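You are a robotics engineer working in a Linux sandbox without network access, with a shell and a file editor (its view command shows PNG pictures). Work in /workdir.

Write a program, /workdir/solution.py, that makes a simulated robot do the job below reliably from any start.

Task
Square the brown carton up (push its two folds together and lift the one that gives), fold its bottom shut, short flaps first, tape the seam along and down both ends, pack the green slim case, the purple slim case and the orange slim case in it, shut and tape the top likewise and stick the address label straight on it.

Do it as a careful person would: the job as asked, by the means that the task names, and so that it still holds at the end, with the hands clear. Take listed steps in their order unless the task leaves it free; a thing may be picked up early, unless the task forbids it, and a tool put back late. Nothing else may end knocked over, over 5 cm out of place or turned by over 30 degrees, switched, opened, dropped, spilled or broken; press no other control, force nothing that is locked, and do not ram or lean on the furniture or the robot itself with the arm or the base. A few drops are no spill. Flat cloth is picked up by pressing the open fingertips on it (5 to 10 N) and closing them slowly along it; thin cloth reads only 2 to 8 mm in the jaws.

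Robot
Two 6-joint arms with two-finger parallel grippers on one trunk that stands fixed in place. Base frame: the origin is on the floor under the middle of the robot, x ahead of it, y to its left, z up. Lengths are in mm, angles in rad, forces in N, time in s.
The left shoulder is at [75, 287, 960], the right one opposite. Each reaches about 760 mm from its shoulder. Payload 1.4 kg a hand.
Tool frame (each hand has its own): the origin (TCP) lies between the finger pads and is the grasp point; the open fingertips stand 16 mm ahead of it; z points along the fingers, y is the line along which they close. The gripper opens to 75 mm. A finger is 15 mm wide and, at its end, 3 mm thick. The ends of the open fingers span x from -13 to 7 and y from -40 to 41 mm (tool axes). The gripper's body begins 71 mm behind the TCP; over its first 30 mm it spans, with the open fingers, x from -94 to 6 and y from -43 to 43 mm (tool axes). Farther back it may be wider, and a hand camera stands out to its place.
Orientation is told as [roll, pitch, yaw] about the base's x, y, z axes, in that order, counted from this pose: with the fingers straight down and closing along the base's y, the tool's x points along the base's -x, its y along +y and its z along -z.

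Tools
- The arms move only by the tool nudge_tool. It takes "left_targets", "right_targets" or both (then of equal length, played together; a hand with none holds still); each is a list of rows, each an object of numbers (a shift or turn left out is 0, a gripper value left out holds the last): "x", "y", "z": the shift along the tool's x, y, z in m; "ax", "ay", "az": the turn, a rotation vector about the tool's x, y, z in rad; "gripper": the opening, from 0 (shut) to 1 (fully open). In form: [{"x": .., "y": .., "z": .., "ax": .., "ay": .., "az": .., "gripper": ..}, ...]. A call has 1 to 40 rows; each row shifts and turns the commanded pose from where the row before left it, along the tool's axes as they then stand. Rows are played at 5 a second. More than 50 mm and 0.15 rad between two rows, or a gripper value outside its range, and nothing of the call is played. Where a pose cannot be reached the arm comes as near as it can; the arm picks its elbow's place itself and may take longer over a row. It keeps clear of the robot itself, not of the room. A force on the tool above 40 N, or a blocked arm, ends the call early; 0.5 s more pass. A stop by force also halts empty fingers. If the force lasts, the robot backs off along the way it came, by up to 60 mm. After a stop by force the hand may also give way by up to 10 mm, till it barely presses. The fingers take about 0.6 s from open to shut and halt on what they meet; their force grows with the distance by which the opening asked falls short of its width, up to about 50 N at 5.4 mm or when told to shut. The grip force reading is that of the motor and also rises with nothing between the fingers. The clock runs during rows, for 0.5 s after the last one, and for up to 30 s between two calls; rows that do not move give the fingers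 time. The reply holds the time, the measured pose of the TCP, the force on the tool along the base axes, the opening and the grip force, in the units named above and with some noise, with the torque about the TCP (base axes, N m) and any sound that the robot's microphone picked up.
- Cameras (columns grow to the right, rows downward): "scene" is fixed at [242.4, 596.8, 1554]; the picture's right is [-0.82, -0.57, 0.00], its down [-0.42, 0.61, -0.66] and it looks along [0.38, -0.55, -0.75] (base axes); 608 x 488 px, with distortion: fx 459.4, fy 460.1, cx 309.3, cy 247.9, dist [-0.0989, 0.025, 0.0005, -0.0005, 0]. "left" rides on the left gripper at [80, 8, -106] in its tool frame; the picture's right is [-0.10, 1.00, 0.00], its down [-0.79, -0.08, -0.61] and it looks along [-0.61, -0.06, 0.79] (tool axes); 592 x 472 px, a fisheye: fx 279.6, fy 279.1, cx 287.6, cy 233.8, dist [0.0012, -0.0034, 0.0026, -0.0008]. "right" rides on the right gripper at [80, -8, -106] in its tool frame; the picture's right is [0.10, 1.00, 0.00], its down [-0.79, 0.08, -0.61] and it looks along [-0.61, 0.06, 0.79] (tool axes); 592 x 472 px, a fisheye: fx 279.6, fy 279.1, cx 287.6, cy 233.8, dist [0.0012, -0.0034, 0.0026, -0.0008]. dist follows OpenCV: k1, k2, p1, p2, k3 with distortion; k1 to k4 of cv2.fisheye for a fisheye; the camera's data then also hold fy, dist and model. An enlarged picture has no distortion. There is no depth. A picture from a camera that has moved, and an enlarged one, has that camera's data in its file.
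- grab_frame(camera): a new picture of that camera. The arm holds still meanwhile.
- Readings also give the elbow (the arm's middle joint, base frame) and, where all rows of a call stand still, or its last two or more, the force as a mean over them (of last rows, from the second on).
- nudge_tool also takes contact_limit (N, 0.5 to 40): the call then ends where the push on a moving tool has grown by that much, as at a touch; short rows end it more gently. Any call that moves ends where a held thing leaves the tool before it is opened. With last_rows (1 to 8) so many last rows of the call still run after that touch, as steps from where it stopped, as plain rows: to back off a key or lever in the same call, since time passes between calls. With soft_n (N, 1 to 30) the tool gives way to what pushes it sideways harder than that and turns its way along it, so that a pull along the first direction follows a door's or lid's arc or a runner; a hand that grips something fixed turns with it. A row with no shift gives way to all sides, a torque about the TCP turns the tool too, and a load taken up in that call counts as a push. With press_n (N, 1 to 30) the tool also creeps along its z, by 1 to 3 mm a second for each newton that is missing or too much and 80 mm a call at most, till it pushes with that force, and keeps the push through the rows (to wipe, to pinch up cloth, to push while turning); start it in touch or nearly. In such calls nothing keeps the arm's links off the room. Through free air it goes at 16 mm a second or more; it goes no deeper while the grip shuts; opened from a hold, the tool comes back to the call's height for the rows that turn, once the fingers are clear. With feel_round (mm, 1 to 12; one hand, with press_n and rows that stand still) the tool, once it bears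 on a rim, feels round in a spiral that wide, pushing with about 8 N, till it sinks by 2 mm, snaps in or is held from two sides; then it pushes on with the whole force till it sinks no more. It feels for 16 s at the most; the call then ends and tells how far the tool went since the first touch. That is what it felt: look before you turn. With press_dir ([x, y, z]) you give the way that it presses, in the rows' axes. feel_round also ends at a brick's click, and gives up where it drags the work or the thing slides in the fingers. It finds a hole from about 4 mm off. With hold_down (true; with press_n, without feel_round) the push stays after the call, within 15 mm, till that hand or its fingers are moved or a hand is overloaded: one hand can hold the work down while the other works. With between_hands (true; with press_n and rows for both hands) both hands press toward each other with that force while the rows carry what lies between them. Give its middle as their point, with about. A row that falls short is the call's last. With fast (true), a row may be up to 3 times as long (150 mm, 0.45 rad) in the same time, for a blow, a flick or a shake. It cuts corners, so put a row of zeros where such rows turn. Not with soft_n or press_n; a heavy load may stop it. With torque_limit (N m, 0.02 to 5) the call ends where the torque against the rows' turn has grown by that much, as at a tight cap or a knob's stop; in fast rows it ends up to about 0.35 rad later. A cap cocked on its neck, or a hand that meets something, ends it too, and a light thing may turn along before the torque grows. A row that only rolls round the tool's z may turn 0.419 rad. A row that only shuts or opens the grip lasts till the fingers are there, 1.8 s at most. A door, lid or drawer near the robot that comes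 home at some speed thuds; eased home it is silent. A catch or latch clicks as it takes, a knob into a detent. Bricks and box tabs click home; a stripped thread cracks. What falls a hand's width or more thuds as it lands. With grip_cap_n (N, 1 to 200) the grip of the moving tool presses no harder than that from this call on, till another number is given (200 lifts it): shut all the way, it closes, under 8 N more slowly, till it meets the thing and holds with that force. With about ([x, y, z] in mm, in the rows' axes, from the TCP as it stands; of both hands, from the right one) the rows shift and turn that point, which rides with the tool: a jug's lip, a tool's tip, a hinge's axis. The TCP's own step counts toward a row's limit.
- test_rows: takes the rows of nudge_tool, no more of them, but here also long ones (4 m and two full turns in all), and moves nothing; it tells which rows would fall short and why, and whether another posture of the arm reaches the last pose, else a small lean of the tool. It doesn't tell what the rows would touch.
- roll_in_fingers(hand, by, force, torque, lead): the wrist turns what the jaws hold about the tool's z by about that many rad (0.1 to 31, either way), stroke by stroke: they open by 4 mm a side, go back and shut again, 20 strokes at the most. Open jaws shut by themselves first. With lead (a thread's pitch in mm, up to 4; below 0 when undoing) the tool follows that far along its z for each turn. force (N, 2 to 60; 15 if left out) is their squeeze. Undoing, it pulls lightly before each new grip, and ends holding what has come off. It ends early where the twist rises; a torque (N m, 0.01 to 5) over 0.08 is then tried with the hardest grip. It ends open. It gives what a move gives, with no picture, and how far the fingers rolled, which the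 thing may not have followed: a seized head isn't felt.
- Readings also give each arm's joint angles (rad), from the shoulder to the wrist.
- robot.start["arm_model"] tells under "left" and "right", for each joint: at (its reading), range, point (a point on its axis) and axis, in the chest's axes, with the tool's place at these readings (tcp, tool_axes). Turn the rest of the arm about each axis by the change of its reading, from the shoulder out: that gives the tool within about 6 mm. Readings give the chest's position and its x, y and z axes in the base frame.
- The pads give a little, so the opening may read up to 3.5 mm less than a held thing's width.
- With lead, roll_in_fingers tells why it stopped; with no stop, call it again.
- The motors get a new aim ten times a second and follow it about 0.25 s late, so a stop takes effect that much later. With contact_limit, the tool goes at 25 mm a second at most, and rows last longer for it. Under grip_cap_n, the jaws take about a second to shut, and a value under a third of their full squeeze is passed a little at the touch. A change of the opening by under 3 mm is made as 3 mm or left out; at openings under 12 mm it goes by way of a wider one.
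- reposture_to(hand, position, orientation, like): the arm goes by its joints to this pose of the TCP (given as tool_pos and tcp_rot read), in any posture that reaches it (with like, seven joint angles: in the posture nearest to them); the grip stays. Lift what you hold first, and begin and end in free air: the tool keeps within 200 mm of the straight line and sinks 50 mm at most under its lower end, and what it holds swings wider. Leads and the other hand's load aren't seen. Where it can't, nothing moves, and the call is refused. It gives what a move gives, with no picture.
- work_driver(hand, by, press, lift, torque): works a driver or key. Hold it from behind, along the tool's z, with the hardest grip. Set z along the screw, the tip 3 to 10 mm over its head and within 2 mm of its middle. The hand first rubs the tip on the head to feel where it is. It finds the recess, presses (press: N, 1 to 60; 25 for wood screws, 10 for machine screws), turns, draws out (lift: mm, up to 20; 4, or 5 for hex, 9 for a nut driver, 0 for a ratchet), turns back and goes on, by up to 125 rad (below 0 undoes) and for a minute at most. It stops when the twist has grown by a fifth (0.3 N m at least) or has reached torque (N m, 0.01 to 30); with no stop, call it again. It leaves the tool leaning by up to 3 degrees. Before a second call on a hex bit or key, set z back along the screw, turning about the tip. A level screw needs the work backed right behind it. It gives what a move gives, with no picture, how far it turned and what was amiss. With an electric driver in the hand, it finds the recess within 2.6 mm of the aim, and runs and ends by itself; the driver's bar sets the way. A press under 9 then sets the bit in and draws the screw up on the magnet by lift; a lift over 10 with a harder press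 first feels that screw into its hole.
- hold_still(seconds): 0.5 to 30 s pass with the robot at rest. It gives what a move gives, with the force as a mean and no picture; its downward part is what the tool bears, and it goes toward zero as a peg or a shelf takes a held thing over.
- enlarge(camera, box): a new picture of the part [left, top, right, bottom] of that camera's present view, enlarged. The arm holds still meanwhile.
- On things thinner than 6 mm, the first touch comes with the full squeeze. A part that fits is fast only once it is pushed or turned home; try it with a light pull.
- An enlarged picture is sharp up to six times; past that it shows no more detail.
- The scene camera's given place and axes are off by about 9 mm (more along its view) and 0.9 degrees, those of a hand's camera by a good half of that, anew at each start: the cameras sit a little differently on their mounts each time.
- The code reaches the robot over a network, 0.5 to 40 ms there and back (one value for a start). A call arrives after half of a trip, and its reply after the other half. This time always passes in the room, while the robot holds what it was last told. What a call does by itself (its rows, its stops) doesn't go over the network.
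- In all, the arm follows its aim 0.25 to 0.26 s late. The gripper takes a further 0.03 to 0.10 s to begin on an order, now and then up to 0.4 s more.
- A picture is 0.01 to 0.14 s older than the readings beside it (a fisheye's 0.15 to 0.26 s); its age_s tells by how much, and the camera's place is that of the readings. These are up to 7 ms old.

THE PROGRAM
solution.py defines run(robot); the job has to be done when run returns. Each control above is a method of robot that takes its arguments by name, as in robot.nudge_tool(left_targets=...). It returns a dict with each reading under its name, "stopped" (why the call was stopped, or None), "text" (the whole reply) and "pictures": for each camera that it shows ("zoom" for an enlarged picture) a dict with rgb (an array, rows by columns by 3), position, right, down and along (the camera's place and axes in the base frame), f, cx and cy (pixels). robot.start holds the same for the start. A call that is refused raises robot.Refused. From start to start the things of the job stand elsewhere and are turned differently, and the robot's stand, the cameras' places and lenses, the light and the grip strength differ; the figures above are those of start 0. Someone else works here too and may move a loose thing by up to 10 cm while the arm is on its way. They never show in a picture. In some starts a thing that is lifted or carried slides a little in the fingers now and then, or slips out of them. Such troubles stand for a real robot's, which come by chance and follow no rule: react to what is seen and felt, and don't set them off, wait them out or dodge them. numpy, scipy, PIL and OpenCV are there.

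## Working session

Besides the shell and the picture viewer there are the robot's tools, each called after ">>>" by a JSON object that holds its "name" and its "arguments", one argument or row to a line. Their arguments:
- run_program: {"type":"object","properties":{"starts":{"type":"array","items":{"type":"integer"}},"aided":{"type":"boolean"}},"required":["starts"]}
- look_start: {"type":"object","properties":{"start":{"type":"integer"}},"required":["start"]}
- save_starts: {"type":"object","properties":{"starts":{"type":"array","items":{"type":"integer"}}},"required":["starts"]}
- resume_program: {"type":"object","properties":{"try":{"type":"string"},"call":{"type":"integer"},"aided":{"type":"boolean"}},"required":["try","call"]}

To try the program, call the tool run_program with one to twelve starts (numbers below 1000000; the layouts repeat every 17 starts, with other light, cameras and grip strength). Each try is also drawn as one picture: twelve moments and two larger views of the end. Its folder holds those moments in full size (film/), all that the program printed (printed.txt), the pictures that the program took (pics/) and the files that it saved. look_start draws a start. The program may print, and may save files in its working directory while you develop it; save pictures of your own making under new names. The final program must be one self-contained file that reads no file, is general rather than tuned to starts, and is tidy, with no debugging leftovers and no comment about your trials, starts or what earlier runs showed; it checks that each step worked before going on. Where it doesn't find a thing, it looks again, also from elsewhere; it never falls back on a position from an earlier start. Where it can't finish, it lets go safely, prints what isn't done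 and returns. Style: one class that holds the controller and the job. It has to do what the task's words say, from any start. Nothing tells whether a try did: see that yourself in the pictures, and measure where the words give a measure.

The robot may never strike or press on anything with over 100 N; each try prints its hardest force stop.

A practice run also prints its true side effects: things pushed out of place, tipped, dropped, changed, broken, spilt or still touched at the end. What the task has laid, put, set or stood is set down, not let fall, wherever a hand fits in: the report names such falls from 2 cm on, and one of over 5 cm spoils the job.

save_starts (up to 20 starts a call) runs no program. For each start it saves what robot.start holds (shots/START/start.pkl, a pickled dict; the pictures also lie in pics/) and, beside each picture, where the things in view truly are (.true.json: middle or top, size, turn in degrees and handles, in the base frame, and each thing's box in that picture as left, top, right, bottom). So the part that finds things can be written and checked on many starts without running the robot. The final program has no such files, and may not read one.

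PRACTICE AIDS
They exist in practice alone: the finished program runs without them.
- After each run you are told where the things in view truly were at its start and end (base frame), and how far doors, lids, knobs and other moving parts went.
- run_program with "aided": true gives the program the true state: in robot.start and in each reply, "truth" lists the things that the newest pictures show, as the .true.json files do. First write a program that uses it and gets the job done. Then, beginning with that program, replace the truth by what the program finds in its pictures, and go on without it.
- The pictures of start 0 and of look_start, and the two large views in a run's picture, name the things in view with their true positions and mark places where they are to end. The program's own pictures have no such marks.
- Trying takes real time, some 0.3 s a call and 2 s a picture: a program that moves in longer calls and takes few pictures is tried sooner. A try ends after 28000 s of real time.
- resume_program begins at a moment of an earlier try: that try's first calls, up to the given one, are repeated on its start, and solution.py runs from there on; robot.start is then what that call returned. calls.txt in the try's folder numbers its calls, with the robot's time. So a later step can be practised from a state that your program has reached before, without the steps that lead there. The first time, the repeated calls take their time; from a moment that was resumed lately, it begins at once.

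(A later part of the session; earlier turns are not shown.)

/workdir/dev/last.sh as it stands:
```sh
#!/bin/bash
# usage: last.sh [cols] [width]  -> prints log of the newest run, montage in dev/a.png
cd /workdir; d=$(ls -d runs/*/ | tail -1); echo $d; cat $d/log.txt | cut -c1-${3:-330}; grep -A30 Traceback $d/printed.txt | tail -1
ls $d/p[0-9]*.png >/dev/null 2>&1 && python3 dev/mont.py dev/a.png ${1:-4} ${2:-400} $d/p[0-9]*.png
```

```bash
cd /workdir && cat dev/kin.py dev/base.py dev/mo.py
```

```text
import numpy as np
from scipy.spatial.transform import Rotation as Ro
PI=np.pi
R0=np.diag([-1.,1,-1])
LO=np.array([-2.583,-1.536,0.035,-1.536,0.035,-2.059]);HI=np.array([3.019,2.059,3.054,1.536,3.107,2.059])
SG={'left':1,'right':-1}
def rot(axis,a):
    axis=np.asarray(axis,float); return Ro.from_rotvec(axis/np.linalg.norm(axis)*a).as_matrix()
def Rx(a): return rot([1,0,0],a)
def Ry(a): return rot([0,1,0],a)
def Rz(a): return rot([0,0,1],a)
def rv(R): return Ro.from_matrix(R).as_rotvec()
def rpy2R(r): return Ro.from_euler('xyz',r).as_matrix()@R0
def R2rpy(R): return Ro.from_matrix(R@R0).as_euler('xyz')
def unit(v): v=np.asarray(v,float); return v/np.linalg.norm(v)
def frame(z,y=None,x=None):
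    z=unit(z)
    if y is not None:
        y=unit(np.asarray(y,float)-z*np.dot(y,z)); x=np.cross(y,z)
    else:
        x=unit(np.asarray(x,float)-z*np.dot(x,z)); y=np.cross(z,x)
    return np.c_[x,y,z]
def chain(h,q):
    s=SG[h]; b=np.array([60,300*s,960.])
    A=Rz(-s*q[0]); p2=b+A@[20,0,0]
    B=A@Ry(q[1]); p3=p2+B@[0,0,264]
    C=B@Ry(q[2]); p4=p3+C@[-60,0,245]
    D=C@Ry(q[3]); p5=p4+D@[0,0,74]
    E=D@Rx(-s*(q[4]-PI/2))
    F=E@Rz(-s*q[5])
    p=p5+F@[44,0,166.3]
    return [b,p2,p3,p4,p5,p5],[np.array([0,0,-s]),A[:,1],A[:,1],A[:,1],-s*D[:,0],-s*E[:,2]],p,F
def fk(h,q): return chain(h,q)[2:]
def jac(h,q):
    P,A,p,_=chain(h,q)
    return np.array([np.r_[np.cross(a,(p-o)/1000),a] for o,a in zip(P,A)]).T
def ik(h,p,R):
    """joint angles and margin to limits (rad; reach counted as well)"""
    s=SG[h]; w=np.asarray(p)-R@[44,0,166.3]-[60,300*s,960]
    yaw=np.arctan2(w[1],w[0]); M=Rz(-yaw)@R; z=M[:,2]
    pitch=np.arctan2(z[0],z[2])
    if pitch<-0.5: pitch+=2*PI
    side=-np.arcsin(np.clip(z[1],-1,1))
    N=Rx(-side)@Ry(-pitch)@M; roll=np.arctan2(N[1,0],N[0,0])
    r=np.hypot(w[0],w[1])-20-74*np.sin(pitch); zz=w[2]-74*np.cos(pitch)
    L=np.hypot(60,245); d=np.hypot(r,zz)
    c=(d*d-264**2-L*L)/(2*264*L)
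    e=np.arccos(np.clip(c,-1,1))
    q2=np.arctan2(r,zz)-np.arctan2(L*np.sin(e),264+L*np.cos(e)); q3=e+np.arctan2(60,245)
    q=np.array([-s*yaw,q2,q3,pitch-q2-q3,PI/2-s*side,-s*roll])
    return q,min((q-LO).min(),(HI-q).min(),(264+L-d)/100)
def q6(j): j=list(j); return np.array(j[:2]+j[3:])
if __name__=='__main__':
    import pickle
    for s in (0,3,8):
        d=pickle.load(open(f'/workdir/shots/{s}/start.pkl','rb'))
        for h in SG:
            q=q6(d[h+'_joint angles']); p,R=fk(h,q)
            print(p-d[h+'_tool_pos'],rv(R@rpy2R(d[h+'_tcp_rot']).T),np.abs(ik(h,p,R)[0]-q).max())
    rng=np.random.default_rng(0)
    for h in SG:
        q=np.array([.3,.5,1.4,.6,.7,1.1]); p,R=fk(h,q); print(ik(h,p,R))
        J=jac(h,q)
        for i in range(6):
            dq=np.zeros(6);dq[i]=1e-5;p1,R1=fk(h,q+dq); assert np.allclose(np.r_[(p1-p)/1000,rv(R1@R.T)]/1e-5,J[:,i],atol=1e-3),i
KP=np.array([80,80,80,10,10,10.])
def pushing(h,p,R,F,at=(0,0,0),T=(0,0,0)):
    """commanded pose that makes the tool at (p,R) exert F at tool point at"""
    q,_=ik(h,p,R); F=np.asarray(F,float)
    return fk(h,q+jac(h,q).T@np.r_[F,np.cross(R@np.asarray(at,float)/1000,F)+T]/KP)
import numpy as np, pickle, os, sys, json, cv2
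from kin import *
np.set_printoptions(precision=1,suppress=True,linewidth=170)
H=('left','right')
def V(*a): return np.array(a,float)
D=np.radians
class Base:
    def __init__(s,robot,resume=None):
        s.robot=robot; s.r={}; s.n=0; s.hist=[]; s.lf=open('log.txt','w'); s.truth={}
        s.r.update(robot.start)
        if resume:
            t,c=resume
            for e in pickle.load(open(f'/workdir/runs/{t}/hist.pkl','rb')):
                if e['n']<=c: s.r={**s.r,**e['r']}; s.cmd=dict(e['cmd']); s.hist.append(e)
            s.n=c
        else:
            s.cmd={h:s.pose(h) for h in H}
        s.note_truth(robot.start)
    def note_truth(s,r):
        for t in r.get('truth') or []: s.truth[t['name']]=t
    def log(s,*a): print(*a,file=s.lf,flush=True)
    def pose(s,h): return np.array(s.r[h+'_tool_pos']),rpy2R(s.r[h+'_tcp_rot'])
    def call(s,name,**k):
        r=getattr(s.robot,name)(**k); s.n+=1
        s.r.update({a:b for a,b in r.items() if a not in('pictures',)}); s.note_truth(r)
        s.last=r
        return r
    def record(s,tag=''):
        s.hist.append(dict(n=s.n,tag=tag,cmd=dict(s.cmd),r={a:b for a,b in s.r.items() if a not in('pictures','arm_model')}))
        pickle.dump(s.hist,open('hist.pkl','wb'))
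    def show(s,tag,hands):
        for h in hands:
            p,R=s.pose(h); c,C=s.cmd[h]
            s.log(f"#{s.n} t={s.r['clock']} {tag} {h[0]} p{p} e{p-c} r{np.degrees(rv(R@C.T))} F{np.array(s.r[h+'_force'])} g{s.r[h+'_grip_width']}/{s.r[h+'_grip_force']}")
        for l in s.last['text'].split('\n'):
            if not l.startswith(('clock','stops so','left_','right_','chest','left joints','right joints')): s.log('     >>',l[:260])
    def play(s,tag='',**k):
        """left/right: list of (p,R,grip or None), one per row"""
        paths={h:k.pop(h) for h in H if h in k}; paths={h:v for h,v in paths.items() if v}
        n=max(len(v) for v in paths.values())
        for h in paths: paths[h]=list(paths[h])+[paths[h][-1]]*(n-len(paths[h]))
        for i0 in range(0,n,40):
            args={}
            for h,v in paths.items():
                p,R=s.cmd[h]; rows=[]
                for w in v[i0:i0+40]:
                    d=R.T@(w[0]-p)/1000; a=rv(R.T@w[1])
                    row=dict(zip(('x','y','z','ax','ay','az'),map(float,np.r_[d,a])))
                    if len(w)>2 and w[2] is not None: row['gripper']=float(np.clip(w[2]/75,0,1))
                    rows.append(row); p,R=w[0],w[1]
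                args[h+'_targets']=rows
            r=s.call('nudge_tool',**args,**k)
            free=not(r['stopped'] or 'press_n' in k or 'soft_n' in k)
            for h,v in paths.items():
                w=v[min(i0+40,n)-1]
                s.cmd[h]=(np.array(w[0]),w[1]) if free else s.resync(h,v[i0:i0+40])
            s.record(tag); s.show(tag,paths)
            if r['stopped']: return r
        return r
    def resync(s,h,v):
        p,R=s.pose(h)
        if 'now the measured' in s.last['text']: return p,R
        pts=[s.cmd[h]]+[w[:2] for w in v]; best=(1e9,None)
        for a,b in zip(pts,pts[1:]):
            d=b[0]-a[0]; t=np.clip((p-a[0])@d/max(d@d,1e-9),0,1); c=a[0]+t*d
            if np.linalg.norm(p-c)<best[0]: best=(np.linalg.norm(p-c),(c,a[1]@Ro.from_rotvec(t*rv(a[1].T@b[1])).as_matrix()))
        return best[1] if best[0]<8 else (p,best[1][1])
    def seg(s,a,b,step=30,turn=0.12,n=None):
        d=b[0]-a[0]; w=rv(a[1].T@b[1])
        n=n or max(1,int(np.ceil(max(np.linalg.norm(d)/step,np.linalg.norm(w)/turn))))
        g=b[2] if len(b)>2 else None
        return [(a[0]+d*i/n,a[1]@Ro.from_rotvec(w*i/n).as_matrix(),g) for i in range(1,n+1)]
    def go(s,tag='',step=30,turn=0.12,rest=1,**k):
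        """left/right: waypoint or list of waypoints (p,R[,grip])"""
        W={h:(k.pop(h)) for h in H if h in k}
        W={h:([v] if isinstance(v,tuple) else v) for h,v in W.items()}
        m=max(map(len,W.values())); cur={h:s.cmd[h] for h in W}; P={h:[] for h in W}
        for i in range(m):
            nx={}
            for h,v in W.items():
                w=v[min(i,len(v)-1)]
                nx[h]=(cur[h][0] if w[0] is None else np.array(w[0],float),cur[h][1] if w[1] is None else w[1],w[2] if len(w)>2 else None)
            n=max(len(s.seg(cur[h],nx[h],step,turn)) for h in W)
            for h in W: P[h]+=s.seg(cur[h],nx[h],n=n); cur[h]=nx[h]
        for h in W:
            mg=min(ik(h,w[0],w[1])[1] for w in P[h])
            if mg<0: s.log('   !! margin',h,round(mg,2),np.round(ik(h,*min(P[h],key=lambda w:ik(h,w[0],w[1])[1])[:2])[0],2).tolist())
            P[h]+=[P[h][-1]]*rest
        return s.play(tag,**P,**k)
    def grip(s,h,w,rows=3,**k): return s.play('grip',**{h:[(*s.cmd[h],w)]*rows},**k)
    def by(s,h,d,tag='by',**k): return s.go(tag,**{h:(s.cmd[h][0]+d,None)},**k)
    def jump(s,h,p,R,**k):
        r=s.call('reposture_to',hand=h,position=[float(a) for a in p],orientation=[float(a) for a in R2rpy(R)],**k)
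        s.cmd[h]=(np.array(p,float),R); s.record('jump'); s.show('jump',[h]); return r
    def wait(s,t):
        s.call('hold_still',seconds=t); s.record('wait'); s.show('wait',H)
    def pic(s,cam,name=None,box=None):
        r=s.call('enlarge',camera=cam,box=[int(b) for b in box]) if box is not None else s.call('grab_frame',camera=cam)
        s.record('pic'); p=r['pictures']['zoom' if box is not None else cam]
        nm=f'p{s.n:03d}_{name or cam}'
        cv2.imwrite(nm+'.png',p['rgb'][:,:,::-1]); pickle.dump(dict(p,truth=r.get('truth')),open(nm+'.pkl','wb'))
        if r.get('truth'):
            s.log(f'#{s.n} T',' | '.join(f"{t['name'].replace('brown carton ','').replace(' flap','')}:"+(f"{t['now']:.0f}" if 'now' in t else f"{[int(x) for x in t.get('centre',t.get('top'))]} y{t['yaw']:.0f} t{t.get('tilt')}") for t in r['truth'] if s.keep(t['name'])))
        return p
    def keep(s,n): return 'carton' in n or 'gun' in n
    def zoom(s,p,half,name=None):
        c=s.robot.start['pictures']['scene'] if 'scene' in (s.robot.start.get('pictures') or {}) else s.scene
        u=project(c,[p])[0]; d=(np.asarray(p)-c['position'])@c['along']; w=half*c['f']/d
        x0=np.clip(u[0]-w,0,608-2*w); y0=np.clip(u[1]-w*.8,0,488-1.6*w)
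        return s.pic('scene',name or 'zoom',[max(x0,0),max(y0,0),min(x0+2*w,608),min(y0+1.6*w,488)])
def project(c,P):
    P=np.asarray(P,float)-c['position']; x=P@c['right'];y=P@c['down'];z=P@c['along']
    m=c.get('model')
    if m=='fisheye':
        r=np.hypot(x,y)+1e-9; t=np.arctan2(r,z); k=c['dist']; td=t*(1+k[0]*t**2+k[1]*t**4+k[2]*t**6+k[3]*t**8); x,y=x/r*td,y/r*td
    else:
        x,y=x/z,y/z
        if m:
            k=c['dist']; r2=x*x+y*y; f=1+k[0]*r2+k[1]*r2**2+k[4]*r2**3
            x,y=x*f+2*k[2]*x*y+k[3]*(r2+2*x*x),y*f+k[2]*(r2+2*y*y)+2*k[3]*x*y
    return np.stack([c['f']*x+c['cx'],c.get('fy',c['f'])*y+c['cy']],-1)
def rays(c,U):
    U=np.asarray(U,float).reshape(-1,2); x=(U[:,0]-c['cx'])/c['f']; y=(U[:,1]-c['cy'])/c.get('fy',c['f']); m=c.get('model')
    if m=='fisheye':
        td=np.hypot(x,y)+1e-9; t=td.copy(); k=c['dist']
        for _ in range(6): t=td/(1+k[0]*t**2+k[1]*t**4+k[2]*t**6+k[3]*t**8)
        d=np.c_[x/td*np.sin(t),y/td*np.sin(t),np.cos(t)]
    else:
        if m: x,y=cv2.undistortPoints(np.c_[x,y][:,None],np.eye(3),np.array(c['dist']))[:,0].T
        d=np.c_[x,y,np.ones_like(x)]
    d=d@np.array([c['right'],c['down'],c['along']]); return d/np.linalg.norm(d,axis=1)[:,None]
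def onz(c,U,z):
    d=rays(c,U); return c['position']+d*((z-c['position'][2])/d[:,2])[:,None]
def mk(robot,start,resume=None,cls=Base):
    b=cls(robot,resume); b.scene=pickle.load(open(f'/workdir/shots/{start}/start.pkl','rb'))['pictures']['scene']; return b
def hz(b,h,P,half,name=None):
    """enlarge hand camera round a point"""
    p,R=b.pose(h); s=SG[h]
    c=dict(position=p+R@V(80,8*s,-106),right=R@V(-.1*s,1,0),down=R@V(-.79,-.08*s,-.61),along=R@V(-.61,-.06*s,.79),f=279.6,cx=287.6,cy=233.8,model='fisheye',dist=[0,0,0,0])
    u=project(c,[P])[0]; x0=np.clip(u[0]-half,0,592-2*half); y0=np.clip(u[1]-half*.8,0,472-1.6*half)
    return b.pic(h,name or h+'z',[x0,y0,x0+2*half,y0+1.6*half])
TIP=V(-3,0,16)
def tip(p,R,t=TIP): return (np.array(p,float)-R@t,R)
DB=np.array([.007,.022,.013,.015,.01,.016])
def settle(b,h,p,R,tol=1.5,n=6):
    """bring the read pose onto (p,R)"""
    qd,_=ik(h,p,R)
    for i in range(n):
        pm,Rm=b.pose(h)
        if np.linalg.norm(pm-p)<tol and np.linalg.norm(rv(Rm@R.T))<0.012: break
        q,_=ik(h,pm,Rm); qc,_=ik(h,*b.cmd[h]); e=qd-q; lead=qc-q
        lead=np.where(np.abs(e)<0.0015,lead*0.7,np.where(lead*e>0,lead,np.sign(e)*DB*0.6))
        b.go('settle',**{h:fk(h,qd+lead)},rest=1)
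ROLLER=V(186.5,34.5,0); GCOM=V(75,-15,0)
def gunR(psi,lean):
    m=V(np.cos(psi),np.sin(psi),0); return frame(V(m[1],-m[0],0),x=-V(0,0,1)*np.cos(lean)-m*np.sin(lean))
def gunpose(c,psi,lean,F=(0,0,0),h='left',W=5.):
    R=gunR(psi,lean); p=np.asarray(c,float)-R@ROLLER
    return pushing(h,p,R,np.asarray(F,float)+V(0,0,W),ROLLER,np.cross(R@(GCOM-ROLLER)/1000,V(0,0,W)))
def gun_truth(b):
    t=b.truth['red tape gun']; return np.array(t['centre']),Rz(D(t['yaw']))
def lookat(h,P,cam,up=(0,0,1)):
    """tool pose whose camera at cam looks at P (picture's down toward -up)"""
    s=SG[h]; a=unit(np.asarray(P,float)-cam); d=unit(-(np.asarray(up,float)-a*np.dot(up,a)))
    A=unit(V(-.61,-.06*s,.79)); Dn=V(-.79,-.08*s,-.61); Dn=unit(Dn-A*(Dn@A))
    R=np.c_[np.cross(d,a),d,a]@np.c_[np.cross(Dn,A),Dn,A].T
    return (cam-R@V(80,8*s,-106),R)
def viewpose(h,P,cam,minz=790):
    best=None; a=unit(np.asarray(P,float)-cam)
    for off in (0,-.3,.3,-.6,.6):
      for r in np.arange(-PI,PI,.2):
        p,R=lookat(h,P,cam,rot(a,r)@V(0,0,1)); R=R@Ry(off); p=cam-R@V(80,8*SG[h],-106)
        m=min(ik(h,p,R)[1],.3)-.2*abs(off)-.02*abs(r)+min(0,p[2]-minz)/50
        if best is None or m>best[0]: best=(m,p,R)
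    return best[1:]
def jgo(b,tag='',dq=.1,**k):
    W={h:k.pop(h) for h in H if h in k}; Q={h:(ik(h,*b.cmd[h])[0],ik(h,*w[:2])[0]) for h,w in W.items()}
    n=max(int(np.ceil(np.abs(q1-q0).max()/dq)) for q0,q1 in Q.values())+1
    return b.go(tag,step=49,turn=.149,**{h:[(*fk(h,q0+(q1-q0)*t),W[h][2] if len(W[h])>2 else None) for t in np.linspace(0,1,n+1)[1:]] for h,(q0,q1) in Q.items()},**k)
"""motion layer: aims are wanted poses + force; friction and load are fed forward"""
from base import *
LEAD={'left':np.array([[8.3,22.5,12,18,19,16],[-3.8,-21,-25.5,-15.5,-15,-14]])/1000,
      'right':np.array([[5.2,18.5,13.5,16.5,16,14],[-7.8,-22,-16.5,-19,-20.5,-17]])/1000}
Z3=np.zeros(3); UP=V(0,0,1)
class Aim:
    """tool point `at` placed at `p`, pushing with force F there"""
    def __init__(s,p,R,at=Z3,F=Z3,grip=None,T=None):
        s.R=R; s.at=np.asarray(at,float); s.p=np.asarray(p,float); s.F=np.asarray(F,float); s.grip=grip
    @property
    def tcp(s): return s.p-s.R@s.at
    def but(s,d=Z3,**k):
        return Aim(**{**dict(p=s.p+d,R=s.R,at=s.at,F=s.F,grip=None),**k})
def stand(h,a):
    c=a.tcp+a.R@V(85,8*SG[h],-120); return max(c[0]-178,c[2]-872)/100
class Mo(Base):
    def __init__(s,robot,resume=None):
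        Base.__init__(s,robot,resume)
        s.aim={h:Aim(*s.pose(h)) for h in H}; s.lead={h:np.zeros(6) for h in H}; s.load={h:(0,Z3) for h in H}; s.mem={}
        if resume and 'aim' in s.hist[-1]:
            e=s.hist[-1]; s.aim={h:Aim(**e['aim'][h]) for h in H}; s.lead=dict(e['lead']); s.load=dict(e['load']); s.mem=dict(e.get('mem',{})); s.truth={**e.get('truth',{}),**s.truth}
        elif resume:
            for h in H: s.lead[h]=np.clip(ik(h,*s.cmd[h])[0]-ik(h,*s.pose(h))[0],LEAD[h][1],LEAD[h][0])
    def record(s,tag=''):
        s.hist.append(dict(n=s.n,tag=tag,cmd=dict(s.cmd),aim={h:dict(vars(a)) for h,a in s.aim.items()},lead=dict(s.lead),load=dict(s.load),mem=dict(s.mem),truth=dict(s.truth),r={a:b for a,b in s.r.items() if a not in('pictures','arm_model','truth')}))
        pickle.dump(s.hist,open('hist.pkl','wb'))
    def point(s,h,at=None):
        p,R=s.pose(h); return p+R@(s.aim[h].at if at is None else at)
    def show(s,tag,hands):
        for h in hands:
            a=s.aim[h]; p,R=s.pose(h); c=p+R@a.at
            s.log(f"#{s.n} t={s.r['clock']} {tag} {h[0]} p{c} e{c-a.p} r{np.degrees(rv(R@a.R.T))} F{np.round(s.r[h+'_force']).astype(int)} g{s.r[h+'_grip_width']}".replace('  ',' '))
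        for l in s.last['text'].split('\n'):
            if not l.startswith(('clock','stops so','left_','right_','chest','left joints','right joints')): s.log('     >>',l[:260])
    def command(s,h,a,q):
        W,com=s.load[h]; lift=W*UP
        wrench=np.r_[a.F+lift,(np.cross(a.R@a.at,a.F)+np.cross(a.R@com,lift))/1000]
        return fk(h,np.clip(q+s.lead[h]+jac(h,q).T@wrench/KP,LO+.002,HI-.002))
    def between(s,h,a,b,t,joint):
        pa=a.tcp+a.R@b.at
        if joint:
            p,R=fk(h,(1-t)*ik(h,a.tcp,a.R)[0]+t*ik(h,b.tcp,b.R)[0]); p=p+R@b.at
        else: p,R=pa+t*(b.p-pa),a.R@Ro.from_rotvec(t*rv(a.R.T@b.R)).as_matrix()
        return Aim(p,R,b.at,a.F+t*(b.F-a.F),b.grip)
    def move(s,tag='',step=25,turn=.1,rest=1,joint=False,**k):
        W={h:k.pop(h) for h in H if h in k}; W={h:[v] if isinstance(v,Aim) else list(v) for h,v in W.items()}
        rows={h:[] for h in W}; worst=9; cur=dict(s.cmd); Q={h:ik(h,s.aim[h].tcp,s.aim[h].R)[0] for h in W}
        for i in range(max(map(len,W.values()))):
            A={h:s.aim[h] for h in W}; B={h:v[min(i,len(v)-1)] for h,v in W.items()}
            n=max(max(np.linalg.norm(B[h].p-A[h].tcp-A[h].R@B[h].at)/step,np.linalg.norm(rv(A[h].R.T@B[h].R))/turn,np.linalg.norm(B[h].F-A[h].F)/4,
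                  np.abs(ik(h,B[h].tcp,B[h].R)[0]-Q[h]).max()/turn*joint,1) for h in W); n=int(np.ceil(n-1e-6))
            for j in range(1,n+1):
                nx={}
                for h in W:
                    a=s.between(h,A[h],B[h],j/n,joint); q,m=ik(h,a.tcp,a.R); m=min(m,stand(h,a)); dq=q-Q[h]; Q[h]=q
                    if m<worst: worst=m; wq=(h,q)
                    s.lead[h]=np.clip(s.lead[h]+dq*12,np.minimum(LEAD[h][1]*.9,s.lead[h]),np.maximum(LEAD[h][0]*.9,s.lead[h]))
                    nx[h]=(*s.command(h,a,q),a.grip)
                m=max(len(s.seg(cur[h],nx[h],49,.148)) for h in W)
                for h in W: rows[h]+=s.seg(cur[h],nx[h],n=m); cur[h]=nx[h]
            for h in W: s.aim[h]=B[h]
        if worst<0.05: s.log('   !! margin',tag,wq[0],round(worst,2),np.round(wq[1],2).tolist())
        if worst<-0.03: raise RuntimeError('margin '+tag)
        r=s.play(tag,**{h:v+[v[-1]]*rest for h,v in rows.items()},**k)
        if 'out of reach' in r['text']: raise RuntimeError('reach '+tag+str([l for l in r['text'].split(chr(10)) if 'reach' in l]))
        if r['stopped']:
            for h in H: s.aim[h]=Aim(s.point(h),s.pose(h)[1],s.aim[h].at); s.lead[h]=np.zeros(6); s.cmd[h]=s.pose(h)
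        return r
    def settle(s,*hands,tol=1.2,n=4):
        for _ in range(n):
            todo={}
            for h in hands:
                a=s.aim[h]; p,R=s.pose(h); d=a.p-p-R@a.at
                if np.linalg.norm(d)<tol: continue
                e=ik(h,a.tcp,a.R)[0]-ik(h,p,R)[0]; L=s.lead[h]
                now=L+e
                s.lead[h]=np.where(np.abs(e)<.002,L,np.where(e*now>0,np.where(np.abs(now)>.006,L+e,np.where(e>0,*LEAD[h])*.7),np.where(e>0,*LEAD[h])*.7))
                s.lead[h]=np.clip(s.lead[h],LEAD[h][1]*2.2,LEAD[h][0]*2.2); todo[h]=a
            if not todo: break
            s.move('settle',**todo)
    def extra(s,h):
        """force at the aim's point that the arm exerts beyond friction and load"""
        a=s.aim[h]; p,R=s.pose(h); q=ik(h,p,R)[0]; qc=ik(h,*s.cmd[h])[0]-s.lead[h]
        J=jac(h,q); J=J[:3]+np.cross(J[3:].T,R@a.at/1000).T; W,com=s.load[h]
        tau=qc-q-jac(h,q).T@np.r_[W*UP,np.cross(R@com,W*UP)/1000]/KP
        return np.linalg.solve(J@(J.T/KP[:,None]),J@tau)
    def track(s,tag,steps,top=20,**k):
        """follow the steps one call each, carrying the force found so far forward"""
        for st in steps:
            for h,a in st.items():
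                F=s.extra(h); F=s.aim[h].F+.9*(F-s.aim[h].F); a.F=F*min(1,top/max(np.linalg.norm(F),1e-6))
            r=s.move(tag,**st,**k)
            if r['stopped']: break
        return r
    def grip(s,h,w,rows=3,**k): return s.move('grip',rest=rows,**{h:s.aim[h].but(grip=w)},**k)
    def by(s,h,d,tag='by',**k): return s.move(tag,**{h:s.aim[h].but(d)},**k)
    def T(s,name): return s.truth['brown carton'+(' '+name if name else '')]
def finger(side,w): return V(-3,side*(w/2+1),16)
def pinchR(h,e,gam,eps):
    """e: unit axis from right to left; tool leans gam toward d(eps)"""
    fw=np.cross(e,UP); d=fw*np.cos(eps)-UP*np.sin(eps); n=-SG[h]*e
    return frame(n*np.cos(gam)+d*np.sin(gam),x=d*np.cos(gam)-n*np.sin(gam))
END=V(-3,0,16)
```

```bash
cd /workdir && cat dev/job.py dev/s3.py dev/s4.py; cat solution.py; cat dev/l.sh
```

```text
from mo import *
def az(a): return V(np.cos(a),np.sin(a),0)
class Job(Mo):
    quiet=False
    def keep(s,n): return False if s.quiet else n in('brown carton','brown carton left wall')
    def show(s,*a):
        if not s.quiet or s.last['stopped']: Mo.show(s,*a)
    def flat(s):
        """fold A, and unit vector from C to A"""
        s.truth={}; s.pic('scene')
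        L={'':(0,0),'left wall':(25,0),'back wall':(-170,0),'right wall':(-195,0)}
        for n,(o,d) in dict(front=(0,94),left=(25,90),back=(-170,94),right=(-195,90)).items(): L[n+' top flap']=(o,d); L[n+' bottom flap']=(o,-d)
        for cam in H+(None,):
            P=[(complex(L[n][1],L[n][0]),complex(*s.T(n)['centre'][:2])) for n in L if ('brown carton '+n).strip() in s.truth]
            if len(P)>2 or not cam: break
            s.pic(cam)
        a,b=np.array(P).T; r=((b-b.mean())*np.conj(a-a.mean())).sum(); r/=abs(r); A=b.mean()+r*(110j-a.mean())
        return V(A.real,A.imag,742),V(-r.imag,r.real,0)
    def tilted(s,h,e,t,pitch=0):
        fw=np.cross(e,UP); return rot(e,D(-pitch))@rot(fw,D(-SG[h]*t))@np.c_[-fw,e,-UP]
    def drag(s,A1,e1):
        A,e=s.flat()
        if np.linalg.norm(A-A1)<10 and e@e1>.999: return A,e
        def both(A,e,z,F): return {h:Aim(A-e*d+UP*z,s.tilted(h,e,22,15),TIP,-UP*F,0) for h,d in(('left',25),('right',235))}
        s.move('above',**both(A,e,60,0)); s.move('press',**both(A,e,8,6),step=15)
        p0={h:s.point(h) for h in H}; a0=both(A,e,8,6); a1=both(A1,e1,8,6); want={h:p0[h]+a1[h].p-a0[h].p for h in H}
        for h in H: d=a1[h].p-a0[h].p; a1[h].F=a1[h].F+3*d/(np.linalg.norm(d)+5)
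        s.move('drag',**a1,step=10)
        for _ in range(2):
            er={h:(want[h]-s.point(h))*V(1,1,0) for h in H}
            if max(map(np.linalg.norm,er.values()))<5: break
            s.move('more',**{h:s.aim[h].but(er[h]) for h in H},step=6)
        s.move('ease',**{h:Aim(s.point(h),s.aim[h].R,TIP,-2*UP) for h in H}); s.move('lift',**{h:s.aim[h].but(UP*80+SG[h]*e1*60,F=Z3) for h in H})
        return s.flat()
def margin(h,a): return min(ik(h,a.tcp,a.R)[1],stand(h,a)+.15)
def best(h,aims,enough=.22):
    """first aim with enough room to the joint limits, else the roomiest"""
    return max(aims,key=lambda a:min(margin(h,a),enough))
class Dry(Job):
    def play(s,tag='',**k):
        for h in H:
            if h in k:
                a=s.aim[h]; s.cmd[h]=k[h][-1][:2]; s.r[h+'_tool_pos']=a.tcp; s.r[h+'_tcp_rot']=R2rpy(a.R)
                s.log(tag,h[0],a.p,'m%.2f'%margin(h,a),np.round(ik(h,a.tcp,a.R)[0],2).tolist())
        s.last=dict(stopped=None,text=''); return s.last
    def log(s,*a): print(*a)
    def pic(s,*a,**k): pass
    def wait(s,t): pass
class Fake:
    def __init__(s,n): s.start=pickle.load(open(f'/workdir/shots/{n}/start.pkl','rb'))
def start(robot,n,resume=None):
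    if robot is None: os.chdir('/tmp'); return mk(Fake(n),n,resume,Dry)
    return mk(robot,n,resume,Job)
def square(s,A,e,yc,wR=19,F=16):
    fw=np.cross(e,UP); RL=s.tilted('left',e,22); RR=s.tilted('right',e,23); f=V(-3,wR/2+2.2,16)
    C=A-e*390; C[2]=740+(wR+4.4)*np.sin(D(23))
    s.move(left=Aim(A+e*10+UP*50,RL,TIP,grip=0),right=Aim(C-e*6+UP*50,RR,f,grip=wR))
    s.move(left=Aim(A+e*10,RL,TIP,(0,0,-3)),right=Aim(C-e*6,RR,f,(0,0,-3)),step=12)
    s.move('touch',left=Aim(A-e*2,RL,TIP,-2*e-3*UP),right=Aim(C+e*2,RR,f,2*e-3*UP),step=6); C=s.point('right'); A=s.point('left')
    s.move('squeeze',left=Aim(A,RL,TIP,-F*e-4*UP),right=Aim(C,RR,f,F*e-4*UP))
    s.mem['sq']=(A,C,e,f); arc(s,yc)
def arc(s,yc,F=16,skip=0,hold=0):
    A,C,e,f=s.mem['sq']; B=(A-220*e+C+170*e)/2; B[2]=C[2]-6; go=yc+85-B[1]
    def both(th,ro,F,tl,tr,k=0):
        o=B+e*go*k; a=o+217*(e*np.cos(D(ro))+UP*np.sin(D(ro))); c=o+168*(-e*np.cos(D(th-ro))+UP*np.sin(D(th-ro))); u=unit(c-a)*F
        c[2]=max(c[2],B[2]+6)
        P=range(0,50,5) if th>20 else [0]
        return dict(left=best('left',[Aim(a,s.tilted('left',e,tl,p),TIP,u-UP*(3 if ro==0 else 1)) for p in P]),right=best('right',[Aim(c,s.tilted('right',e,tr,p),f,-u-UP*(ro>0)) for p in P]))
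    def seq(*L): return {h:[both(*l)[h] for l in L] for h in H}
    if not skip: s.move('arc',**seq((8,0,F,22,23),(15,0,F-1,22,28),(25,0,11,22,35)),step=7); s.pic('right')
    if not skip: s.move('arc',**seq((40,8,8,30,42,.1),(60,24,6,45,50,.3),(90,38,4.5,55,55,.6),(110,45,4,60,58,.8),(128,50,4,62,60,1)),step=10); s.pic('right'); s.pic('left')
    if hold: s.wait(hold)
    s.move('back',**seq((108,46,1.5,60,55,1)),step=10); s.pic('right')
    s.move('roll',**seq((106,75,1.5,52,45,1),(102,100,1,45,38,1)),step=10); s.pic('right'); s.pic('left')
    L=s.aim['left']
    s.move('off',left=[L.but(e*25+UP*25,F=Z3),L.but(e*130+UP*30,F=Z3,R=s.tilted('left',e,45,25))],right=[s.aim['right'].but(-e*15+UP*5,F=Z3),s.aim['right'].but(-e*50+UP*90,F=Z3)],step=12); s.wait(2); s.zoom(V(435,100,820),260); s.pic('right')
Job.square=square
def pinch(c,e,half,gam,eps,F,w=60,grip=None):
    return {h:Aim(c+SG[h]*e*half,pinchR(h,e,D(gam),D(eps)),END,-SG[h]*e*F,grip) for h in H}
def seqs(L): return {h:[l[h] for l in L] for h in L[0]}
from clear import *
def leaned(x,top):
    """tool down with its x toward `x`, then its top leaned by the horizontal vector `top` (degrees)"""
    R=frame(-UP,x=x); n=np.linalg.norm(top)
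    return rot(np.cross(UP,top),D(n))@R if n>1e-6 else R
def flaps(b,end='bottom'):
    return ' '.join('%s %.0f'%(n[0],b.T(f'{n} {end} flap')['now']) for n in('left','right','front','back'))+' sq %.0f'%b.T('left wall')['now']
def boxpose(b):
    f,k,l,r=(V(*b.T(n)['centre']) for n in('','back wall','left wall','right wall')); u=unit((l-r)*V(1,1,0)); u*=np.sign(u[0]+u[1]); return (f+k+l+r)/4,u,np.cross(UP,u)
def see(b,tag,end='bottom',cams=('scene',)):
    for c in cams: b.pic(c)
    if not isinstance(b,Dry): c,u,v=boxpose(b); b.log(tag,'t%.0f'%b.r['clock'],c,'psi %.0f'%np.degrees(np.arctan2(u[1],u[0])),flaps(b,end),'tilt',b.T('')['tilt'])
def onflap(h,hinge,inward,th,r,R,w=0,out=0,at=TIP):
    """closed hand touching the outer face of a flap folded by th"""
    t=D(th); d=UP*np.cos(t)+inward*np.sin(t); n=UP*np.sin(t)-inward*np.cos(t)
    P=(hand_points(h,w)-at)@R.T; P=P[abs(P@d+r-43)<43]
    return Aim(hinge+d*r+n*(out+2-(P@n).min()),R,at,grip=w)
def flapdirs(inward,th): t=D(th); return UP*np.cos(t)+inward*np.sin(t),UP*np.sin(t)-inward*np.cos(t)
def flapR(inward,x,tilt,lean):
    """tool x toward x (along the hinge), top leaned toward x by lean, then toward inward by tilt"""
    return rot(np.cross(UP,inward),D(tilt))@leaned(x,x*lean)
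def clamp(hinge,inward,x,th,tilt,lean,w,r=70,N=0,Fr=0,out=0,grip=None):
    """the outer finger's tip on the flap's outer face"""
    d,n=flapdirs(inward,th); R=flapR(inward,x,tilt,lean); side=np.sign(-R[:,1]@inward)
    return Aim(hinge+d*r+n*(1.8+out),R,V(0,side*w/2,15),-n*N-d*Fr,w if grip is None else grip)
def fold(b,spec,angles,r=60,k=.8,tag='fold',**kw):
    """spec[h]=(hinge,inward,R(th)); push the flaps along their normals, learning the force"""
    bias=b.mem.setdefault('bias',{h:0. for h in H})
    for th in angles:
        A={}
        for h,(hg,inw,Rf) in spec.items():
            n=flapdirs(inw,th)[1]; a=onflap(h,hg,inw,th,r,Rf(th)); a.F=-n*np.clip(k*.53*D(th)/r*1000+bias[h],0,24); A[h]=a
        b.move(tag,**A,**kw)
        for h,(hg,inw,Rf) in spec.items():
            n=flapdirs(inw,th)[1]; bias[h]+=.7*np.clip((A[h].F-b.extra(h))@n,-4,4)
SK=unit(V(-45,0,-49))
def hookR(inward,beta,a=0,l=0):
    """the fingers' sloping side rises inward at beta; a: its swing to the side, l: roll about it"""
    side=np.cross(UP,inward); s=unit(inward*np.cos(D(beta))+UP*np.sin(D(beta))+side*np.tan(D(a)))
    y=unit(np.cross(UP,s)); Y=V(0,1,0)
    return rot(s,D(l))@np.c_[s,y,np.cross(s,y)]@np.c_[SK,Y,np.cross(SK,Y)].T
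def hook(hinge,inward,th,R,d,N=0,out=0):
    """flap edge d from the tip along the sloping side; the tip on the face once that is flatter"""
    dr,n=flapdirs(inward,th); s=R@SK; p=hinge+dr*86+n*2-s*d; t=np.cross(UP,inward); p=p-t*((p-hinge)@t)*.5
    p=p+n*max(0,2-(p-hinge)@n)
    return Aim(p+UP*out,R,V(-5,0,16),-UP*N,0)
def fetch_gun(b):
    h='left'; c,G=gun_truth(b); R=G@R0; p=c+G@V(-75,-16,0); p[2]=765
    b.move('gun',left=Aim(p+UP*100,R,grip=55),joint=True); b.move('gun',left=Aim(p,R)); b.grip(h,0,rows=4,grip_cap_n=200)
    R2=Rz(D(108))@R0; p2=V(400,375,765); b.load[h]=(5,V(-100,15,0))
    b.move('turn',left=[Aim(p+UP*45,R),Aim(p2+UP*45,R2),Aim(p2+UP*4,R2)]); b.load[h]=(0,Z3); b.move('set',left=Aim(p2,R2)); b.grip(h,55); b.by(h,UP*110); b.pic('left')
    c,G=gun_truth(b); p=c+G@V(-45,-16,0); p[2]=765; R=G@Rz(PI)@R0
    b.move('gun',left=[Aim(p+UP*100,Rz(D(20))@R0),Aim(p+UP*100,R),Aim(p,R)]); b.grip(h,0,rows=4); b.load[h]=(5,GCOM); b.by(h,UP*130)
def roller(p,psi,lean,F=Z3): return Aim(p,gunR(psi,D(lean)),ROLLER,F)
import sys; sys.path.insert(0,'/workdir/dev')
from job import *
def run(robot):
    b=start(robot,4,('040_start4',33))
    def hold(x,y,psi,al,pitch,up=0,back=0,grip=None,wide=86):
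        Z=Rz(D(psi)); G=V(x,y,740+up+262*np.sin(D(al))+168*np.cos(D(al)))-Z@Ry(D(al))@V(back,0,0)
        return {h:Aim(G+Z@V(0,SG[h]*wide,0),Z@Ry(D(pitch-90))@R0,grip=grip) for h in H}
    b.move('clear',right=b.aim['right'].but(V(-20,-40,70)),left=b.aim['left'].but(V(-40,40,0)))
    b.move('ready',**hold(313,80,1,0,40,up=40,back=32,grip=40,wide=130),joint=True)
    if robot:
      p0,Rc=b.cmd['right']
      for y in (0,-150,-300):
        for z in (790,830,870,900,930):
          R=Ry(D(-45))@R0; rows=[]; p,Rp=p0,Rc
          for x in range(190,40,-5):
            t=V(x,y,z)-R@V(80,-8,-106); d=Rp.T@(t-p)/1000; rows.append(dict(zip(('x','y','z','ax','ay','az'),map(float,np.r_[d,rv(Rp.T@R)])))); p,Rp=t,R
          r=b.call('test_rows',right_targets=rows); b.log(y,z,r['text'][:170].replace('\n',' '))
    b.move('ready',**hold(313,80,1,0,25,back=32)); b.settle(*H); b.pic('left'); b.pic('right')
    b.move('in',**hold(313,80,1,0,25),step=12)
    b.move('grip',**hold(313,80,1,0,25,grip=0),rest=6,grip_cap_n=20); b.pic('left')
    b.move('s1',**seqs([hold(320,70,1,15,40,5),hold(330,60,1,30,55,8),hold(340,50,1,45,68,0)]),step=15); b.pic('scene')
    for h in H:
        b.grip(h,16); b.move('re',**{h:hold(340,50,1,45,25)[h]}); b.grip(h,0,rows=6)
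    b.pic('scene')
    b.move('s2',**seqs([hold(360,50,5,60,40,10),hold(390,50,10,75,55,12),hold(430,50,15,90,68,12),hold(430,50,15,90,68,-2)]),step=15); b.pic('scene')
    b.move('open',**hold(430,50,15,90,68,grip=40),rest=3); b.move('off',**hold(430,50,15,90,60,back=50)); b.pic('scene'); b.pic('right')
if __name__=='__main__': run(None)
import sys; sys.path.insert(0,'/workdir/dev')
from job import *
def run(robot):
    b=start(robot,4,('047_start4',75)); b.quiet=True
    def rep(tag,*hs):
        see(b,tag,cams=('scene',)+hs[:1]); b.log('     ',*[f'e{(b.point(h)-b.aim[h].p)@B} F{b.extra(h)@B}' for h in hs])
    def chk(tag,h,A,up):
        if not robot: print('chk',tag,'m%.2f'%margin(h,A),gaps(h,A,0,carton(c,B,up)))
        return {h:A}
    c,u,v=boxpose(b); B=np.c_[u,v,UP]
    park={h:Aim(V(330,SG[h]*260,1060),leaned(V(-1,0,0),V(-15,SG[h]*10,0)),TIP,grip=0) for h in H}
    b.move('park',**park); h='left'
    for s,a,l,off in((1,15,10,10),(-1,18,-18,-12)):
        c,u,v=boxpose(b); B=np.c_[u,v,UP]; inw=-s*u; hg=c+s*u*108+UP*47+v*off
        def at(th,N=0,out=0):
            be=np.interp(th,[45,65,80,100,130],[17,21,28,40,50] if s>0 else [17,20,22,22,22]); k=np.interp(th,[80,110],[1,.6 if s>0 else 1])
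            A=hook(hg,inw,th,hookR(inw,be,a*k,l*k),np.interp(th,[0,70],[34,22]),N,out)
            return chk((s,th),h,A,(th,0,0,0) if s>0 else (90,th,0,35*(th>100)))
        b.move('over',**at(0,out=40),joint=True); b.move('down',**seqs([at(0,out=6),at(0,9)])); rep('press',h)
        b.move('fold',**seqs([at(12,9),at(30,7)]),step=8); rep('30',h)
        b.move('fold',**seqs([at(50,6),at(65,5),at(80,5),at(95,5 if s>0 else 8),at(110,5 if s>0 else 11)]+[at(120,5)]*(s>0)),step=12); rep('end',h)
        if s>0: b.wait(10); b.move('back',**seqs([at(t,0,8) for t in (100,80,60)]+[{h:Aim(c+UP*175+v*40-u*40,leaned(v,v*25-u*20),TIP)}])); rep('free',h)
    c,u,v=boxpose(b); B=np.c_[u,v,UP]
    def skid(th,N=0,out=0,du=55):
        R=hookR(-v,np.interp(th,[20,90],[-14,14])); dr,n=flapdirs(v,th)
        return chk(('skid',th),'right',Aim(c-v*86+UP*(50.5+out)+u*du+dr*86+n*2-R@SK*np.interp(th,[0,40,90],[28,20,12]),R,V(-5,0,16),-UP*N,0),(90,90,0,th))
    b.move('over',**skid(0,out=30,du=40),joint=True); b.move('down',**seqs([skid(0,out=6),skid(0,8)]))
    for th,N in((15,8),(40,7)): b.move('fold',**skid(th,N),step=8); rep('long %d'%th,'right','left')
    b.move('up',left=[at(95,0,8)[h],at(60,0,15)[h],Aim(c+UP*175+v*60-u*50,leaned(-u,v*25-u*20),TIP),park['left']]); rep('up','right')
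    b.move('fold',**seqs([skid(60,6,du=40),skid(75,6,du=40),skid(88,6,du=40)]),step=12); rep('long 90','right')
    b.move('back',**seqs([skid(60,0,15,du=30),skid(30,0,30,du=20)])); rep('free','right')
    c,u,v=boxpose(b); B=np.c_[u,v,UP]
    def pull(th,N=0,out=0):
        return chk(('pull',th),'right',hook(c+v*86+UP*50.5+u*np.interp(th,[0,90],[0,30]),-v,th,hookR(-v,np.interp(th,[0,50,90],[18,18,13]),np.interp(th,[0,90],[12,0]),np.interp(th,[0,90],[20,5])),np.interp(th,[0,50,90],[34,26,12]),N,out),(90,90,th,max(th,47)))
    b.move('over',**pull(0,out=30)); b.move('down',**seqs([pull(0,out=6),pull(0,10)])); rep('press','right')
    b.move('fold',**seqs([pull(12,10),pull(30,8)]),step=8); rep('30','right')
    b.move('fold',**seqs([pull(50,9),pull(70,12),pull(90,15)]),step=10); rep('90','right'); b.zoom(c+UP*50,170)
if __name__=='__main__': run(None)
import sys; sys.path.insert(0,'/workdir/dev')
from job import *
def run(robot):
    b=start(robot,4,('058_start4',144)); b.quiet=True
    c,u,v=boxpose(b); B=np.c_[u,v,UP]; psi=np.arctan2(u[1],u[0]); top=c+UP*52.5
    def rep(tag,*hs,cam=None):
        b.zoom(b.point('left')-u*15,100,tag); see(b,tag,cams=()); b.log('     ',*[f'e{(b.point(h)-b.aim[h].p)@B} F{b.extra(h)@B}' for h in hs])
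        if cam: hz(b,'right',b.point('left'),110,tag)
    def go(tag,*L,step=8):
        r=b.move(tag,left=[roller(top+u*x+UP*z,psi,l,u*fx+UP*fz) for x,z,l,fx,fz in L],step=step,turn=.06)
        if robot: [b.log(l) for l in r['text'].split('\n') if 'sound' in l or 'hear' in l]
    b.move('bring',left=roller(top-u*160+v*130+UP*30,psi,0),joint=True); b.move('bring',left=[roller(top-u*160+UP*20,psi,0),roller(top-u*145-UP*50,psi,0)]); assert not robot or b.r['left_grip_width']>10
    go('press',(-122,-55,0,3.5,0)); go('climb',(-122,-20,0,3.5,0),(-122,-8,0,1,0)); rep('climb','left')
    go('lift',(-120,40,0,0,0)); rep('lift','left')
    go('over',(-95,30,0,0,0)); rep('over','left')
    go('top',(-90,12,0,0,-8),(-30,12,0,0,-8)); rep('top','left','right')
    a=b.aim['right']; RR=leaned(-u,-v*40-u*15)
    b.move('off',right=[a.but(F=Z3),a.but(UP*40-v*30,F=Z3),Aim(top+u*10-v*66+UP*30,RR,TIP),Aim(top+u*10-v*66,RR,TIP,-UP*10)]); rep('side','left','right')
    go('run',(60,12,10,0,-8),(95,12,30,0,-8),(108,12,35,0,-3)); rep('end','left')
    go('edge',(120,8,38,0,0),(122,-10,38,-3,0),(122,-55,38,-3,0)); rep('down','left','right')
    go('lean',(122,-55,47,-3,0)); rep('lean52','left')
    go('lean',(122,-55,25,-3,0)); rep('lean25','left')
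    go('away',(160,-65,25,0,0)); rep('away','left')
    go('away',(175,30,5,0,0)); rep('away2','left')
    b.move('away',left=[roller(top+UP*50,psi,0),roller(top-u*150+v*180+UP*50,psi,0)]); b.zoom(top,170,'all'); see(b,'all',cams=())
    b.move('off',right=b.aim['right'].but(UP*70-v*40,F=Z3))
    for s in(1,-1):
        p,R=viewpose('right',top+u*s*100-UP*20,top+u*s*(190 if s>0 else 210)-v*120+UP*110,minz=960); b.move('look',right=Aim(p,R),joint=True); b.pic('right'); hz(b,'right',top+u*s*110-UP*20,110); see(b,'look',cams=())
if __name__=='__main__': run(None)
#!/bin/bash
cd /workdir; dev/last.sh ${1:-4} ${2:-380} | tail -n +2 | grep -v " T " | tr '\n' '~' | sed 's/~     / /g; s/ tilt 90//g; s/  */ /g' | tr '~' '\n'
```

```bash
cd /workdir
ls runs/060_start4 runs/058_start4 runs/058_start4/film; cat runs/058_start4/log.txt | cut -c1-200 | head -40; cat runs/060_start4/log.txt | cut -c1-200 | head -20; cat runs/058_start4/calls.txt | tail -42 | cut -c1-150
```

```text
runs/058_start4:
calls.txt
film
film.png
hist.pkl
log.txt
p130_right.pkl
p130_right.png
p131_shift.pkl
p131_shift.png
p132_scene.pkl
p132_scene.png
p133_left.pkl
p133_left.png
p141_left.pkl
p141_left.png
p151_right.pkl
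p151_right.png
p152_near.pkl
p152_near.png
p154_right.pkl
p154_right.png
p155_press.pkl
p155_press.png
p157_right.pkl
p157_right.png
p158_up.pkl
p158_up.png
p160_right.pkl
p160_right.png
p161_top.pkl
p161_top.png
pics
printed.txt
solution.py

runs/058_start4/film:
00_117s.png
01_126s.png
02_134s.png
03_144s.png
04_154s.png
05_166s.png
06_187s.png
07_192s.png
08_205s.png
09_218s.png
10_230s.png
11_241s.png

runs/060_start4:
calls.txt
film
film.png
hist.pkl
log.txt
p149_climb.pkl
p149_climb.png
p151_lift.pkl
p151_lift.png
p153_over.pkl
p153_over.png
p155_top.pkl
p155_top.png
p157_side.pkl
p157_side.png
p159_end.pkl
p159_end.png
p161_down.pkl
p161_down.png
p163_lean52.pkl
p163_lean52.png
p165_lean25.pkl
p165_lean25.png
p167_away.pkl
p167_away.png
p169_away2.pkl
p169_away2.png
p171_all.pkl
p171_all.png
p174_right.pkl
p174_right.png
p175_rightz.pkl
p175_rightz.png
p177_right.pkl
p177_right.png
p178_rightz.pkl
p178_rightz.png
pics
printed.txt
solution.py
#130 T 
shift t192 [431.5  -5.8 876. ] psi 16 l 90 r 90 f 90 b 81 sq 90 tilt 90
      e[-11.6   3.9  -3.1] F[  1.2  -0.8 -14.7]
#131 T 
#132 T 
#133 T 
#141 T 
#151 T 
near t233 [432.5  -8.2 876. ] psi 16 l 90 r 90 f 90 b 82 sq 90 tilt 90
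      e[ 1.4 -1.2  1.2] F[-0.2  0.6  0.4]
#152 T 
['green slim case', 'purple slim case', 'orange slim case', 'address label', 'red tape gun', 'label feeder', 'leaflet']
#154 T 
press t235 [432.5  -8.2 876. ] psi 16 l 90 r 90 f 90 b 82 sq 90 tilt 90
      e[ 8.1 -3.7  6.6] F[ 4.3  0.4 -0.1]
#155 T 
#157 T 
up t237 [433.5  -8.2 876. ] psi 16 l 90 r 90 f 90 b 82 sq 90 tilt 90
      e[ 58.6 -16.9  57.9] F[ 1.4 -1.9 -2.3]
#158 T 
#160 T 
top t241 [434.8 -12.2 875.2] psi 16 l 90 r 90 f 90 b 90 sq 90 tilt 90
      e[10.8  2.  -1.2] F[ 0.9  0.2 -9.1] e[-11.1  -2.8  -3.7] F[  1.4   1.1 -15.3]
#161 T 
['green slim case', 'purple slim case', 'orange slim case', 'address label', 'red tape gun', 'label feeder', 'leaflet']
#149 T 
climb t232 [432.5  -8.2 876. ] psi 16 l 90 r 90 f 90 b 82 sq 90 tilt 90
      e[11.9 -6.4 13.8] F[ 0.4 -0.5 -1.4]
#151 T 
lift t234 [432.5  -8.2 876. ] psi 16 l 90 r 90 f 90 b 82 sq 90 tilt 90
      e[ 1.  -5.7 11.2] F[ 0.3 -0.5 -1.4]
#153 T 
over t236 [432.5  -8.8 876. ] psi 16 l 90 r 90 f 90 b 82 sq 90 tilt 90
      e[-3.3 -4.2  4.1] F[ 0.4  0.9 -0.1]
#155 T 
top t239 [432.5  -8.8 876. ] psi 16 l 90 r 90 f 90 b 82 sq 90 tilt 90
      e[-78.4  38.4 -62.2] F[ 3.8  1.9 -1.1] e[-11.9   0.8  -3. ] F[  1.4   0.1 -15.1]
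#157 T 
side t245 [483.  -70.8 892.2] psi 10 l 89 r 102 f 45 b 85 sq 88 tilt 110
      e[-54.1  38.9 -73.2] F[1.4 4.3 3.9] e[4.8 3.4 1.2] F[-1.1 -1.2 -9.4]
#159 T 
end t250 [484.2 -93.2 885. ] psi 36 l 90 r 102 f 42 b 90 sq 88 tilt 99
      e[-40.   25.7  -1.9] F[ 2.3 -5.5 -2.3]
#161 T 
down t253 [478.8 -92.  879.2] psi 37 l 90 r 98 f 43 b 89 sq 89 tilt 95
120 184.6 s grab_frame
121 184.7 s grab_frame
122 186.8 s nudge_tool
123 186.9 s grab_frame
124 186.9 s grab_frame
125 189.9 s nudge_tool
126 189.9 s grab_frame
127 190.0 s grab_frame
128 190.1 s enlarge
129 192.2 s nudge_tool
130 192.3 s grab_frame
131 192.3 s enlarge
132 192.4 s grab_frame
133 192.5 s grab_frame
134 195.7 s nudge_tool
135 197.2 s nudge_tool
136 199.0 s nudge_tool
137 204.5 s nudge_tool
138 205.5 s nudge_tool
139 207.9 s nudge_tool
140 209.7 s nudge_tool
141 209.7 s grab_frame
142 217.7 s nudge_tool
143 219.6 s nudge_tool
144 221.8 s nudge_tool
145 226.9 s nudge_tool
146 229.5 s nudge_tool
147 230.5 s nudge_tool
148 231.4 s nudge_tool
149 232.4 s nudge_tool
150 233.4 s nudge_tool
151 233.4 s grab_frame
152 233.5 s enlarge
153 234.8 s nudge_tool
154 234.9 s grab_frame
155 234.9 s enlarge
156 236.9 s nudge_tool
157 236.9 s grab_frame
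158 237.0 s enlarge
159 240.8 s nudge_tool
160 240.8 s grab_frame
161 240.9 s enlarge
```

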